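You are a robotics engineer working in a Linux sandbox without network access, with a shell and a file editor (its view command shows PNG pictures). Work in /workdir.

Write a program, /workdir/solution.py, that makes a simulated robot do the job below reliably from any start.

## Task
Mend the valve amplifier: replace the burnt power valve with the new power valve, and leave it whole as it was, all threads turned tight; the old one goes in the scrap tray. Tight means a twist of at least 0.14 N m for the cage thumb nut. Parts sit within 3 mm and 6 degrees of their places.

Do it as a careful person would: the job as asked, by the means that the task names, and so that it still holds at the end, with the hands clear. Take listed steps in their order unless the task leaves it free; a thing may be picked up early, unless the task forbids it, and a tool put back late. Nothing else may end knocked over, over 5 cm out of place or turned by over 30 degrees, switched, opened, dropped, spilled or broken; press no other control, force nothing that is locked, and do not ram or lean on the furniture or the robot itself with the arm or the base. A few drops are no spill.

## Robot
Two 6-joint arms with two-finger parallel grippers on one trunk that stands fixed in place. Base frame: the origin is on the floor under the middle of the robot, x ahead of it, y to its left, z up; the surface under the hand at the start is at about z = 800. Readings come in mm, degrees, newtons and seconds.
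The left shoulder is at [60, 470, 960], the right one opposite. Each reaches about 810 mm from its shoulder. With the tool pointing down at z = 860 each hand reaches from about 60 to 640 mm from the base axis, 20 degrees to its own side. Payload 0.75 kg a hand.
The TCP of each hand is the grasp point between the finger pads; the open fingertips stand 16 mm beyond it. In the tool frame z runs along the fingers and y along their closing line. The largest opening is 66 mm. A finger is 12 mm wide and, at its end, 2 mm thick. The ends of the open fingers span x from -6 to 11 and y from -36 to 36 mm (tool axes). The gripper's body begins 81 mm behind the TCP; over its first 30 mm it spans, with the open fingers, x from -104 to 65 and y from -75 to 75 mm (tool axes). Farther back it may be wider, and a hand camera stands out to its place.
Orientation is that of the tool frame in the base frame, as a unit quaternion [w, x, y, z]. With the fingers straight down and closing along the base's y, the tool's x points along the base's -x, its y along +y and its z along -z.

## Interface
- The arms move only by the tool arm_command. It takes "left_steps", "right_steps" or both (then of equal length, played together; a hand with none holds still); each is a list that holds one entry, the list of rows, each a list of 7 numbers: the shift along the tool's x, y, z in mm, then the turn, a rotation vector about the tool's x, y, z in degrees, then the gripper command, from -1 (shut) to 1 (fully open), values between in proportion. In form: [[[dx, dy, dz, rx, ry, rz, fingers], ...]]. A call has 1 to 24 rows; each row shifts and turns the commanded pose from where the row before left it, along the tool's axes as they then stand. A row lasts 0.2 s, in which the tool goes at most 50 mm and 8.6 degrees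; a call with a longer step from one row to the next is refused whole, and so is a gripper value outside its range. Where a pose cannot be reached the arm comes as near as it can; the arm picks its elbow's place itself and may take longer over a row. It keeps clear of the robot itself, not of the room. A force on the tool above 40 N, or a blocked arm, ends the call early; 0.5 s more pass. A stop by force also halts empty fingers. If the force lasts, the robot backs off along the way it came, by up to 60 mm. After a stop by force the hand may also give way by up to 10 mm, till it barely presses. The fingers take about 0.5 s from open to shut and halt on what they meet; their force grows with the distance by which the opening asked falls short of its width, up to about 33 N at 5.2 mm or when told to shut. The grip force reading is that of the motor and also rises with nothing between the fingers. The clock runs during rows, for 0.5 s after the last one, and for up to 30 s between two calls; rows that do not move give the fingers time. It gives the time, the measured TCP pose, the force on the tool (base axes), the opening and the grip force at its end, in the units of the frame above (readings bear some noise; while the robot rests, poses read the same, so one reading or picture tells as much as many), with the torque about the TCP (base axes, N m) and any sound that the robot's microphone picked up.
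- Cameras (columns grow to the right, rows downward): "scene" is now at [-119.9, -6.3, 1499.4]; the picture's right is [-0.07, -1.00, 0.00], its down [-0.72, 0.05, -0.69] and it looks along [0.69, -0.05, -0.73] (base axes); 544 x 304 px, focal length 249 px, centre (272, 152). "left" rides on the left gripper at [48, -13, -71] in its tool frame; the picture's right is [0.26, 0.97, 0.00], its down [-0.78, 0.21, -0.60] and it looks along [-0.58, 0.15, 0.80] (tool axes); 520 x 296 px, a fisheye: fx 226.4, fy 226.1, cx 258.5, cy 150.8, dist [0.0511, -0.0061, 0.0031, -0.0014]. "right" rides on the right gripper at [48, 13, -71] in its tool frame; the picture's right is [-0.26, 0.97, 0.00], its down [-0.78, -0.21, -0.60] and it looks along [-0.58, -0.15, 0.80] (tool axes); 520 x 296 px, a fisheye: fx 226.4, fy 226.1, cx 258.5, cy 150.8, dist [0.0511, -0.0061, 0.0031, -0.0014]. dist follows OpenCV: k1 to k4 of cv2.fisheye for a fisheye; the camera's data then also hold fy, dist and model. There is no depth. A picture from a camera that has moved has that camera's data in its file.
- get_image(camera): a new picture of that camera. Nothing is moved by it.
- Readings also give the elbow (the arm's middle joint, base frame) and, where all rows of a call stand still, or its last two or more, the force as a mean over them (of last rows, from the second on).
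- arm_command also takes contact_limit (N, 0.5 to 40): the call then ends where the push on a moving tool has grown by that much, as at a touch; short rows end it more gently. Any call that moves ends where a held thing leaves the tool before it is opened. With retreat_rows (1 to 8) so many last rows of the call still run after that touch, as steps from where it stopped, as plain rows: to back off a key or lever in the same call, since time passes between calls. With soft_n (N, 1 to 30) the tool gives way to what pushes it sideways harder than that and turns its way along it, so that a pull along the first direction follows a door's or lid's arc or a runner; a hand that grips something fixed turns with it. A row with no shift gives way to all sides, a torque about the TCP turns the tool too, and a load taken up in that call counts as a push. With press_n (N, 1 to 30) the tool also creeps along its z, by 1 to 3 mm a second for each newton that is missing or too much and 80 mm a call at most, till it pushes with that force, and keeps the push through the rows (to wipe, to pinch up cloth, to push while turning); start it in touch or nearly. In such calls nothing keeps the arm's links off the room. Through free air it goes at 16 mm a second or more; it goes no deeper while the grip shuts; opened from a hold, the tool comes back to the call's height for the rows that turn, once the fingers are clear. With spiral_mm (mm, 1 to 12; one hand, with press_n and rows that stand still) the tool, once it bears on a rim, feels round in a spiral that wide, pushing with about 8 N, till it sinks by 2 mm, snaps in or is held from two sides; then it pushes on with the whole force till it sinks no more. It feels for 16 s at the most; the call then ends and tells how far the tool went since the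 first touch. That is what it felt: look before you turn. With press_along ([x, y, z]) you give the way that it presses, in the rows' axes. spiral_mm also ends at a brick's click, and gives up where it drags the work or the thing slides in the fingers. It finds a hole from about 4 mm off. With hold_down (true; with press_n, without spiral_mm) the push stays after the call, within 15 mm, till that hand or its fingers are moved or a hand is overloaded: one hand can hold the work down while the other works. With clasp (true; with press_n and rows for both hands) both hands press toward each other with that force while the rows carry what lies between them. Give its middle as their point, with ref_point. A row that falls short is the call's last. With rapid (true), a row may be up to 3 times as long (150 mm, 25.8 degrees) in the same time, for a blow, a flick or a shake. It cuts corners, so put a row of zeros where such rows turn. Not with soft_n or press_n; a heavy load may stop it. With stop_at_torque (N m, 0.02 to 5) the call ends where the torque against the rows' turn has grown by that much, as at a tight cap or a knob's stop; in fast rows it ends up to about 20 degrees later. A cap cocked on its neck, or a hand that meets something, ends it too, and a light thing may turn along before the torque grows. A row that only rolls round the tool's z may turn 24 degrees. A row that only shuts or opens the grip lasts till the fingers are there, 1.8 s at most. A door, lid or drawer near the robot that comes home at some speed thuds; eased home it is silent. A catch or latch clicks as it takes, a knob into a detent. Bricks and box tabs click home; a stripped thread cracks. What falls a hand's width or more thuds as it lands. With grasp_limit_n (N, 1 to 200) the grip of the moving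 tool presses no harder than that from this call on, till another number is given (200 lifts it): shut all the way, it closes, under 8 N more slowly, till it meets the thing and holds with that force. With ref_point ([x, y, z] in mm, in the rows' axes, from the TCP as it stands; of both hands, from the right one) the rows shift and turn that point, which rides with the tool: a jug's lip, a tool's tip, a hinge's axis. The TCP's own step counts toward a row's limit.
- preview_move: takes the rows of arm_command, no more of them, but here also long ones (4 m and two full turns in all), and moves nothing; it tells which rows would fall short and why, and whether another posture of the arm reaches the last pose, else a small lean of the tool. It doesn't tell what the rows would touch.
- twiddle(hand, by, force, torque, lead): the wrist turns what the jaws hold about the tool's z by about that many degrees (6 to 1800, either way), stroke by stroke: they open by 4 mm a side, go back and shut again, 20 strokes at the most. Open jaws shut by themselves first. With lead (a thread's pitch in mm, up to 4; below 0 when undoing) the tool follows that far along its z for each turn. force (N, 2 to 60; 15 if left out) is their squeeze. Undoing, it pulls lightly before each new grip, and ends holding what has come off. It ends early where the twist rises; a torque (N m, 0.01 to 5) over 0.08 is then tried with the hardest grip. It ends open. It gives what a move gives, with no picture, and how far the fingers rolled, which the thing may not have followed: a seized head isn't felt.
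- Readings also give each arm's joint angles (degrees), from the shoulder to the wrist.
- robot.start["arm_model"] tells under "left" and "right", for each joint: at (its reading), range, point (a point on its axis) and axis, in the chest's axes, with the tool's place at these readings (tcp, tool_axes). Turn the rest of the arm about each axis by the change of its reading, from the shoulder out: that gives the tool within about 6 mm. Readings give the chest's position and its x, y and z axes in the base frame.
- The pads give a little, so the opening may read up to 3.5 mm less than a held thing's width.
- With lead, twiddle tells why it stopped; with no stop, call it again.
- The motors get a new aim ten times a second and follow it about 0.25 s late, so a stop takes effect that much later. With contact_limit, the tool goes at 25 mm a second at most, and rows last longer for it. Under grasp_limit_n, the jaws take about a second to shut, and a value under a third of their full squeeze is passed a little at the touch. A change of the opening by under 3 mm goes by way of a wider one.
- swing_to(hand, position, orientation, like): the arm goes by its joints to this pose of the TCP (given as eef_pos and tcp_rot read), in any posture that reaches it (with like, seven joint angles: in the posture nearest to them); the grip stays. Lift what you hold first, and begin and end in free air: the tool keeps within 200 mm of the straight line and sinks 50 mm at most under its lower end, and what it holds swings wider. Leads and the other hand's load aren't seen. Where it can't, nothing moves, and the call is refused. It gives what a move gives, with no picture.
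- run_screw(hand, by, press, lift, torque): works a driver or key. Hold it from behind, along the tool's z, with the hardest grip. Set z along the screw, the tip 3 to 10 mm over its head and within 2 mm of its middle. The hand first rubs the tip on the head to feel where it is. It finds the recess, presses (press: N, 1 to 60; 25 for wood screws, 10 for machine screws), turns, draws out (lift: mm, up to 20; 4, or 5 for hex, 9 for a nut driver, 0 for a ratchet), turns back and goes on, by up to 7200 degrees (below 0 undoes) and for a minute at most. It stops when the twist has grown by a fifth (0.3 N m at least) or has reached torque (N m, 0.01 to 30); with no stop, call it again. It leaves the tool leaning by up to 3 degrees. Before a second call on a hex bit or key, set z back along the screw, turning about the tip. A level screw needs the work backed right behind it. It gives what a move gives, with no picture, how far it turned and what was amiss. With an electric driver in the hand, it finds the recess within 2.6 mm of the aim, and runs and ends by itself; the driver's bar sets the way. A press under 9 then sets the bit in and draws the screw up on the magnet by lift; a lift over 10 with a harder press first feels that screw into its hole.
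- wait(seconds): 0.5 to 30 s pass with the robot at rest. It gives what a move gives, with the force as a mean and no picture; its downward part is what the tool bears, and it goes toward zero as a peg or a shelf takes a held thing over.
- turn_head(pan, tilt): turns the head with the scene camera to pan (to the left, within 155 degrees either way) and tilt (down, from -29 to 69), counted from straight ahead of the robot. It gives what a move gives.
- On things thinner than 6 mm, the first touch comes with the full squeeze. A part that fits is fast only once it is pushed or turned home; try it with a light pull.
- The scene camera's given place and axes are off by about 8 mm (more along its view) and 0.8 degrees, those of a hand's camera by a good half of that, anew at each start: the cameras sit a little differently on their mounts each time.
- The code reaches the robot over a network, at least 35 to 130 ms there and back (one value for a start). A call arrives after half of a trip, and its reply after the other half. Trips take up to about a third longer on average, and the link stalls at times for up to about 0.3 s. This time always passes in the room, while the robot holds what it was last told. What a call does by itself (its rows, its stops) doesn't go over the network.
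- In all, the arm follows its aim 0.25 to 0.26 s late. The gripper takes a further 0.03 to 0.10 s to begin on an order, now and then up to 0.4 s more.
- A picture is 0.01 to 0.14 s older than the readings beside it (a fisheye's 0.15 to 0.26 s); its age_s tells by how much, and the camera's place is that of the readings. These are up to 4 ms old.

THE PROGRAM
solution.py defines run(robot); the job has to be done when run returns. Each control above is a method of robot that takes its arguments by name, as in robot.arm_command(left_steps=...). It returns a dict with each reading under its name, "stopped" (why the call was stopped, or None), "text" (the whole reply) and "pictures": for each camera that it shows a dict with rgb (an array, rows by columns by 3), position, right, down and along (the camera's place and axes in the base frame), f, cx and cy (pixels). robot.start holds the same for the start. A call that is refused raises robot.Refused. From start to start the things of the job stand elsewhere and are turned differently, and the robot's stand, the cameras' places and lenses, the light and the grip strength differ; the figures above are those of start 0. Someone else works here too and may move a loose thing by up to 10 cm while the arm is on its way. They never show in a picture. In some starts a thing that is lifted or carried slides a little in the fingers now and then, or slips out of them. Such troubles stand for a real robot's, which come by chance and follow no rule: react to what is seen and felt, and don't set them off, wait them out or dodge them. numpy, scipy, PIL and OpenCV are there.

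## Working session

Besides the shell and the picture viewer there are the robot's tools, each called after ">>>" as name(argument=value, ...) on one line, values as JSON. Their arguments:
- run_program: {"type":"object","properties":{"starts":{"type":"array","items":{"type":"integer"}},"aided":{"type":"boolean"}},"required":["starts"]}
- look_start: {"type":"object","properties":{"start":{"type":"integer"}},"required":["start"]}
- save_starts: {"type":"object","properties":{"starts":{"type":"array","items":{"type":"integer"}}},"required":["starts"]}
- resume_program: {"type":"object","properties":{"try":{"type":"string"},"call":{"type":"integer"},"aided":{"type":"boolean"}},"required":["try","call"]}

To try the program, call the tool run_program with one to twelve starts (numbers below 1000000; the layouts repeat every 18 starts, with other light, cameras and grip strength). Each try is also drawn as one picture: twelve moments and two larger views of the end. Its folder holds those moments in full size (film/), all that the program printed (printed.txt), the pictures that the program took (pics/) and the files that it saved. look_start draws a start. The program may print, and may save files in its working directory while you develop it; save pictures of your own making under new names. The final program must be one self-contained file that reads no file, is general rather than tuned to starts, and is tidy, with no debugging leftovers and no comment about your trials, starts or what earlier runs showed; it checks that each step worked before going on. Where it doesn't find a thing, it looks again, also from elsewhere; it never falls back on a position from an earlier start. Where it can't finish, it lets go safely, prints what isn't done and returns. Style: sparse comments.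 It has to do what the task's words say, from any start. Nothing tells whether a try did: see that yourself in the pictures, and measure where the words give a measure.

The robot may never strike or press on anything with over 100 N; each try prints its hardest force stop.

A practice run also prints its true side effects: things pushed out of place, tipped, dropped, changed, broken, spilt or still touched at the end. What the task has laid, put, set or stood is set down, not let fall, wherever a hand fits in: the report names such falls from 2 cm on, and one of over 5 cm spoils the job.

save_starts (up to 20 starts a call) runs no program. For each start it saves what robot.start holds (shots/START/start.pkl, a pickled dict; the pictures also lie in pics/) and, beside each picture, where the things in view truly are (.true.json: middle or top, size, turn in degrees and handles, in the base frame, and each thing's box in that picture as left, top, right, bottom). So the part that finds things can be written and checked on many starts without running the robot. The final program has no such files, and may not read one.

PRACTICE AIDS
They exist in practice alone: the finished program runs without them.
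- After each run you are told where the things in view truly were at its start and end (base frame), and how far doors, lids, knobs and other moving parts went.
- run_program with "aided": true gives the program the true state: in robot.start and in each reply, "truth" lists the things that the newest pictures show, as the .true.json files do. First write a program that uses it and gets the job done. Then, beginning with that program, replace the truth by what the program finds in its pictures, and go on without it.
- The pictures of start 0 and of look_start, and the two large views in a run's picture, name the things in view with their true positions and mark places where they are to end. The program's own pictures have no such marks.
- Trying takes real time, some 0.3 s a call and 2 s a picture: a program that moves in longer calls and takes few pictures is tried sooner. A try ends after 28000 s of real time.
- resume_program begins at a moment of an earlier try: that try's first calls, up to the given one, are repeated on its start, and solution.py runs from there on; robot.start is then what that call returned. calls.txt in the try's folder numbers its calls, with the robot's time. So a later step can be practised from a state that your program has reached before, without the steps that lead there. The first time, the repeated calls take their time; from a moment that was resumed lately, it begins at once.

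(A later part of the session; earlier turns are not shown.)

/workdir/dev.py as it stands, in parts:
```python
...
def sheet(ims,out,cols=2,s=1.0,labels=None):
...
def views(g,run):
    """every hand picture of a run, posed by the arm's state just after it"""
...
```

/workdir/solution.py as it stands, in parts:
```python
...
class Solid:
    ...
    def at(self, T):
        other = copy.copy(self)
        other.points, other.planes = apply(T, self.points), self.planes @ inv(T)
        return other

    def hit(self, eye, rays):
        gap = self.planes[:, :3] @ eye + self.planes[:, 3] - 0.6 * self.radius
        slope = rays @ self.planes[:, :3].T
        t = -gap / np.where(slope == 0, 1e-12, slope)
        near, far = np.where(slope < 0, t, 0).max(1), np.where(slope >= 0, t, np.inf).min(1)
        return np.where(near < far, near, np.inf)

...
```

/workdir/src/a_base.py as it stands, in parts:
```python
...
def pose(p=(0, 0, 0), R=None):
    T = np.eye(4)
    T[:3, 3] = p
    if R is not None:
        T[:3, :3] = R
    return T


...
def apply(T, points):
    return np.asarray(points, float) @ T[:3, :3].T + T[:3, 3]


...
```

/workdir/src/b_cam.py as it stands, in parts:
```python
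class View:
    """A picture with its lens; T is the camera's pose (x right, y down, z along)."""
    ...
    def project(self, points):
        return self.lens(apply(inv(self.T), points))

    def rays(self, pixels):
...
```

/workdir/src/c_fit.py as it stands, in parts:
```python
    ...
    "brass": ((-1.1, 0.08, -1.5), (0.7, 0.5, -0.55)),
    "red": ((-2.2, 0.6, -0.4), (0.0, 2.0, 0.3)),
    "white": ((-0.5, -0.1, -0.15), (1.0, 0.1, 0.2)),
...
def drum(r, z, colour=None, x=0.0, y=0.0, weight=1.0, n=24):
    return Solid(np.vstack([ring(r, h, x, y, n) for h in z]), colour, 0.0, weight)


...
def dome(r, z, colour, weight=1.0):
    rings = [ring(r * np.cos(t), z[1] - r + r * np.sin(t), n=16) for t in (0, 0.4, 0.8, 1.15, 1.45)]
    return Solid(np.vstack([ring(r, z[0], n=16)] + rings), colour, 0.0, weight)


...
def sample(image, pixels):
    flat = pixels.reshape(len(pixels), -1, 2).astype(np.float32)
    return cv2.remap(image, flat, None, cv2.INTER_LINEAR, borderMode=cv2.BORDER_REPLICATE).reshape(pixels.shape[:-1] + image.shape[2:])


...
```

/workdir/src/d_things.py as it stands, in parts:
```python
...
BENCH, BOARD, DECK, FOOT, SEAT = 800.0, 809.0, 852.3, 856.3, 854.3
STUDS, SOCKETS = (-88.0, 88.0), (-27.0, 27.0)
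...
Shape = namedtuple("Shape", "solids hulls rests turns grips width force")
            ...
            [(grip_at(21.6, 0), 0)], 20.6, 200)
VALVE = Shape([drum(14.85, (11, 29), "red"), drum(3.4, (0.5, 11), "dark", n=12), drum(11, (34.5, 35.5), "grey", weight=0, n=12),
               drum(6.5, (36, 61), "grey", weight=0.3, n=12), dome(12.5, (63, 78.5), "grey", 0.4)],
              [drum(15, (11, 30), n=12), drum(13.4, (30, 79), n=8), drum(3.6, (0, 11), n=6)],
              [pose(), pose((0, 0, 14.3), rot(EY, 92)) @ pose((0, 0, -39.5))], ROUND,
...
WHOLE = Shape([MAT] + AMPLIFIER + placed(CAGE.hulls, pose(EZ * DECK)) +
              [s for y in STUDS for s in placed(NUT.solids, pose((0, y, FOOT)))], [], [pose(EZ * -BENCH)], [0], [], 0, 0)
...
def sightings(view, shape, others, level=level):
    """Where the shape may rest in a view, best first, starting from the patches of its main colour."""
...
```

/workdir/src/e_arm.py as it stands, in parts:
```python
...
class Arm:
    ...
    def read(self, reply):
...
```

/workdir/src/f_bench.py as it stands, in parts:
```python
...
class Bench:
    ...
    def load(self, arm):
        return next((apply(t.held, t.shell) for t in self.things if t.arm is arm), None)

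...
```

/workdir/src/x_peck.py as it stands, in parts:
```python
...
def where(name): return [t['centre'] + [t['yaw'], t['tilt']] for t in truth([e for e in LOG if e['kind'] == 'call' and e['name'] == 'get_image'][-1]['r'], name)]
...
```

View /workdir/tmp/a.png

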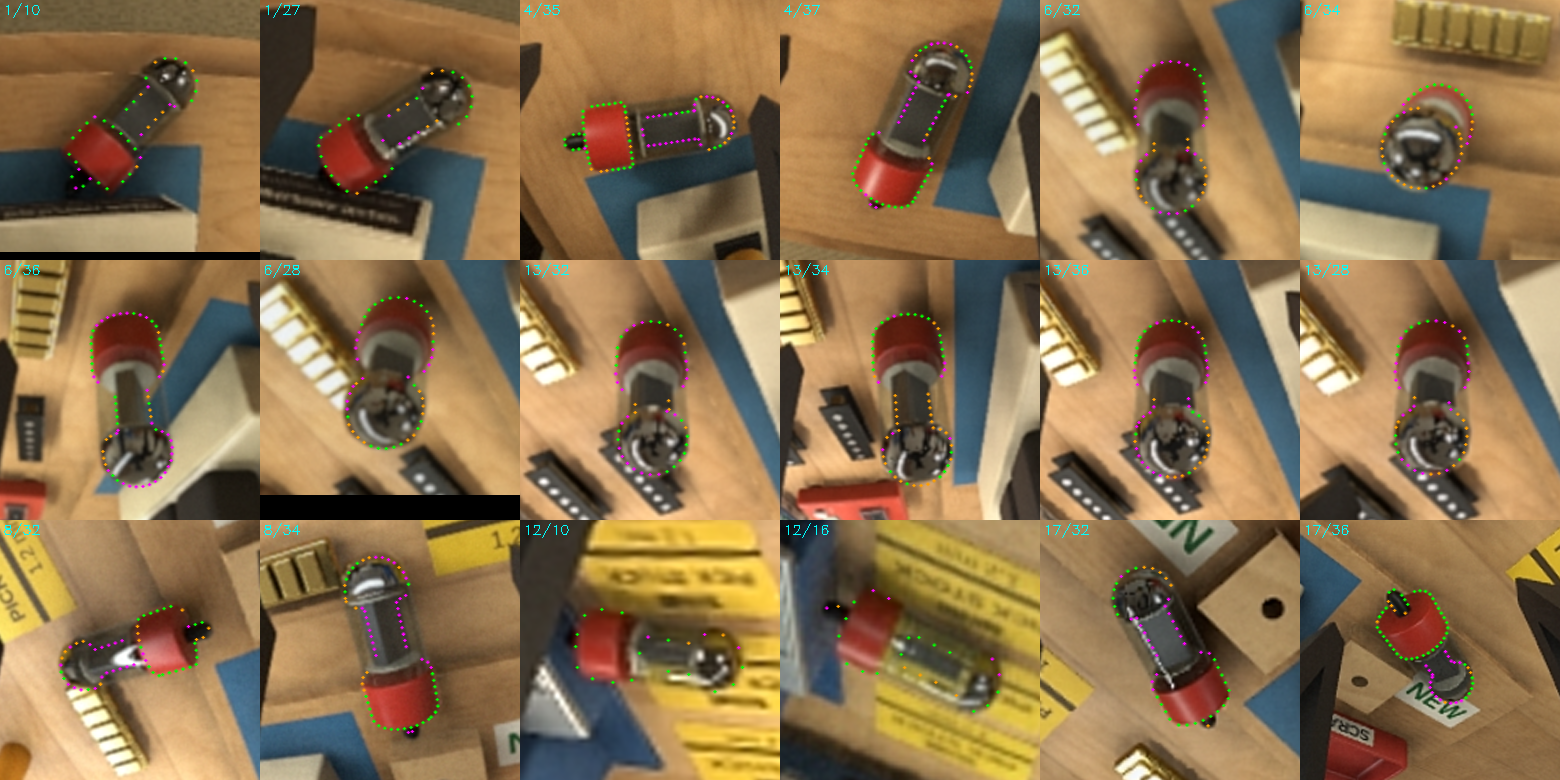

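```bash
cd /workdir; python3 - <<'E'
s=open('src/c_fit.py').read()
s=s.replace('"red": ((-2.2, 0.6, -0.4), (0.0, 2.0, 0.3))','"red": ((-2.2, 0.62, -0.52), (0.2, 2.0, 0.3))')
open('src/c_fit.py','w').write(s)
s=open('src/d_things.py').read()
old=s[s.index("VALVE = Shape"):s.index("              [drum(15, (11, 30)")]
new='''VALVE = Shape([drum(14.85, (11, 29.3), "red"), drum(3.4, (0.5, 11), "dark", n=12), dome(12.8, (29.3, 78.5), "grey", 0.3)],
'''
s=s.replace(old,new)
open('src/d_things.py','w').write(s)
E
time OMP_NUM_THREADS=1 python3 dettest.py | grep ' V '
cat > amptest.py <<'E'
from replay import *
import json
for s in range(18):
    S=pickle.load(open(f'shots/{s}/start.pkl','rb')); v=View(S['pictures']['scene'])
    c=[t['centre'] for t in json.load(open(f'shots/{s}/pics/000_scene.true.json'))['things'] if t['name']=='valve cage']
    F=sightings(v,WHOLE,[],lambda p:BENCH)
    print(s,c,[(round(m,2),T[:3,3].round().tolist(),round(np.degrees(np.arctan2(T[1,0],T[0,0])))) for m,T in F[:1]+[f for f in F if np.linalg.norm(f[1][:3,3]-F[0][1][:3,3])>20 or f[1][0,0]<0.9][:1]])
E
python3 amptest.py | sed 's/np.float..//g'
```

```text
   V 10:0.68e4(B0.62e36) 12:0.44e1(B0.45e37) 15:(B0.34e276) 17:0.50e2(B0.33e40) 19:0.49e2(B0.38e44) 23:0.51e1(B0.33e36) 27:0.67e3(B0.60e41)
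   V 10:0.76e1 26:0.59e1(B0.33e28) 30:(B0.35e339) 33:0.81e2 35:0.81e1 37:0.69e2
   V 10:(B0.33e296) 12:0.68e1(B0.38e254) 16:(B0.32e130) 18:0.46e1(B0.32e154) 22:0.62e1 24:0.52e1 28:0.53e1 32:0.60e1(B0.35e153) 34:0.48e2 36:0.72e1(B0.37e34)
   V 10:0.47e8(B0.46e10) 12:0.58e4(B0.39e239) 16:(B0.43e100) 18:0.28e6(B0.38e603) 22:0.66e6 32:0.64e6(B0.55e9) 34:0.70e6(B0.35e99) 37:0.53e3
   V 10:0.63e4 12:(B0.30e265) 15:0.48e4(B0.36e139) 17:0.60e2(B0.35e204) 21:0.53e4 23:0.55e4
   V 10:0.38e3(B0.53e41) 16:(B0.59e39) 18:0.01e8(B0.44e662) 24:0.00e4
   V 10:(B0.31e358) 12:(B0.32e270) 16:(B0.34e149) 18:(B0.48e11) 20:0.63e1(B0.40e572) 22:0.63e1 28:0.60e1 32:0.61e1(B0.35e166) 34:0.49e1(B0.38e34) 36:0.59e1(B0.36e532)
   V 10:(B0.42e17) 12:0.23e7 16:0.83e4(B0.36e37) 18:0.81e2 20:(B0.66e10) 22:0.75e2 28:(B0.48e632) 32:0.78e2 34:0.80e2 36:0.85e6(B0.56e192)
0 [[355.0, 80.0, 900.0]] [((0.49), [368.0, 79.0, -0.0], 1), ((0.38), [408.0, 77.0, 0.0], -180)]
1 [[405.0, 180.0, 900.0]] [((0.37), [421.0, 196.0, 0.0], 0), ((0.25), [465.0, 195.0, -0.0], -180)]
2 [[355.0, 30.0, 900.0]] [((0.47), [352.0, 37.0, -0.0], 0), ((0.32), [396.0, 36.0, -0.0], 179)]
3 [[405.0, 130.0, 900.0]] []
4 [[355.0, 80.0, 900.0]] [((0.33), [356.0, 78.0, -0.0], 0), ((0.26), [390.0, 78.0, -0.0], 179)]
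5 [[405.0, -20.0, 900.0]] [((0.49), [412.0, -14.0, -0.0], 0), ((0.36), [449.0, -13.0, 0.0], -178)]
6 [[355.0, 80.0, 900.0]] [((0.47), [371.0, 79.0, -0.0], 0), ((0.4), [406.0, 79.0, -0.0], 179)]
7 [[355.0, 80.0, 900.0]] [((0.43), [349.0, 74.0, -0.0], 1), ((0.33), [383.0, 71.0, 0.0], -179)]
8 [[355.0, 80.0, 900.0]] [((0.54), [351.0, 84.0, -0.0], 0), ((0.38), [391.0, 85.0, 0.0], -179)]
9 [[355.0, 180.0, 900.0]] [((0.44), [354.0, 184.0, -0.0], 1), ((0.36), [394.0, 183.0, 0.0], 179)]
10 [[405.0, 30.0, 900.0]] [((0.53), [406.0, 27.0, -0.0], 0), ((0.39), [444.0, 27.0, 0.0], 179)]
11 [[355.0, 80.0, 900.0]] [((0.53), [356.0, 72.0, -0.0], 0), ((0.1), [342.0, 52.0, 0.0], 53)]
12 [[455.0, 180.0, 900.0]] [((0.38), [466.0, 174.0, 0.0], 0), ((0.31), [501.0, 174.0, 0.0], -179)]
13 [[355.0, 80.0, 900.0]] [((0.5), [367.0, 93.0, -0.0], 0), ((0.36), [407.0, 87.0, 0.0], 180)]
14 [[355.0, 30.0, 900.0]] [((0.51), [363.0, 33.0, -0.0], 1), ((0.3), [403.0, 29.0, 0.0], 180)]
15 [[405.0, 30.0, 900.0]] [((0.43), [402.0, 20.0, -0.0], -2), ((0.33), [439.0, 18.0, 0.0], 177)]
16 [[355.0, 30.0, 900.0]] [((0.48), [364.0, 49.0, -0.0], 0), ((0.38), [399.0, 49.0, -0.0], -180)]
17 [[355.0, -20.0, 900.0]] [((0.53), [337.0, -19.0, -0.0], 0), ((0.45), [372.0, -19.0, -0.0], -180)]
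real	0m55.539s
user	1m47.257s
sys	0m1.023s
```

```bash
cd /workdir; cat > t.py <<'E'
from replay import *
W=views(G,'011_start0'); V=views(G,'013_start0')
ims=[]
for n in (306,308,310,314):
    v=W[n]
    for y in SOCKETS:
        T=pose((0,y,SEAT)); S=[drum(14.85,(11,29.3)).at(T),drum(12.8,(31,62)).at(T),dome(12.6,(66,78.5),None).at(T)]
        px=v.project(apply(T,(0,0,45))); r=55*226/np.linalg.norm(apply(T,(0,0,45))-v.T[:3,3])
        P=np.stack(np.meshgrid(*np.linspace(px-r,px+r,90).T),-1).reshape(-1,2); rays=v.rays(P); tone=sample(v.tone,P[:,None])[:,0]-v.cast
        d=np.array([q.hit(v.T[:3,3],rays) for q in S+v.hand]); own=np.where(np.isfinite(d.min(0)),d.argmin(0),-1)
        print(n,y,[np.percentile(tone[own==k],[15,50,85],axis=0).T.round(2).tolist() if (own==k).sum()>9 else None for k in range(3)])
    ims.append(v.rgb[:,110:410].astype(np.uint8))
sheet(ims,'a.png',4,1.3)
E
python3 t.py
```

```text
306 -27.0 [[[-0.84, -0.56, -0.26], [0.22, 0.3, 0.39], [-0.23, -0.2, -0.18]], [[-0.94, -0.77, -0.2], [0.13, 0.21, 0.24], [-0.27, -0.24, -0.16]], [[0.5, 0.58, 0.66], [0.08, 0.1, 0.1], [-0.13, -0.12, -0.12]]]
306 27.0 [[[-0.6, -0.43, -0.14], [0.38, 0.54, 0.7], [-0.24, -0.22, -0.19]], [[-0.45, -0.22, -0.07], [0.11, 0.19, 0.4], [-0.24, -0.21, -0.19]], [[-1.09, -0.61, -0.17], [0.09, 0.14, 0.2], [-0.24, -0.18, -0.12]]]
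308 -27.0 [[[-0.89, -0.82, -0.23], [0.25, 0.58, 0.72], [-0.3, -0.26, -0.2]], [[-1.42, -1.33, -0.94], [0.2, 0.25, 0.35], [-0.38, -0.31, -0.27]], [[0.31, 0.38, 0.48], [0.12, 0.13, 0.15], [-0.2, -0.18, -0.17]]]
308 27.0 [[[-0.84, -0.71, -0.15], [0.41, 0.94, 1.1], [-0.33, -0.29, -0.21]], [[-0.85, -0.58, 0.03], [0.08, 0.11, 0.33], [-0.25, -0.19, -0.16]], [[-0.82, -0.53, -0.17], [0.11, 0.15, 0.19], [-0.26, -0.21, -0.15]]]
310 -27.0 [[[-1.07, -1.0, -0.55], [0.31, 0.64, 0.74], [-0.31, -0.27, -0.21]], [[-1.39, -1.32, -1.09], [0.19, 0.23, 0.37], [-0.38, -0.29, -0.25]], [[-0.13, 0.07, 0.29], [0.12, 0.14, 0.2], [-0.28, -0.2, -0.18]]]
310 27.0 [[[-1.22, -1.1, -0.44], [0.34, 0.81, 0.89], [-0.33, -0.29, -0.21]], [[-0.77, -0.61, -0.14], [0.1, 0.13, 0.17], [-0.24, -0.21, -0.18]], [[-0.93, -0.54, -0.18], [0.1, 0.14, 0.18], [-0.27, -0.22, -0.15]]]
314 -27.0 [[[-0.69, -0.5, -0.19], [0.21, 0.27, 0.34], [-0.2, -0.18, -0.16]], [[-0.68, -0.54, 0.27], [0.1, 0.19, 0.21], [-0.24, -0.21, -0.12]], [[0.53, 0.62, 0.69], [0.08, 0.09, 0.09], [-0.12, -0.11, -0.1]]]
314 27.0 [[[-0.48, -0.34, -0.23], [0.19, 0.35, 0.41], [-0.24, -0.22, -0.18]], None, [[-1.37, -0.65, -0.09], [0.07, 0.11, 0.17], [-0.19, -0.14, -0.08]]]
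```

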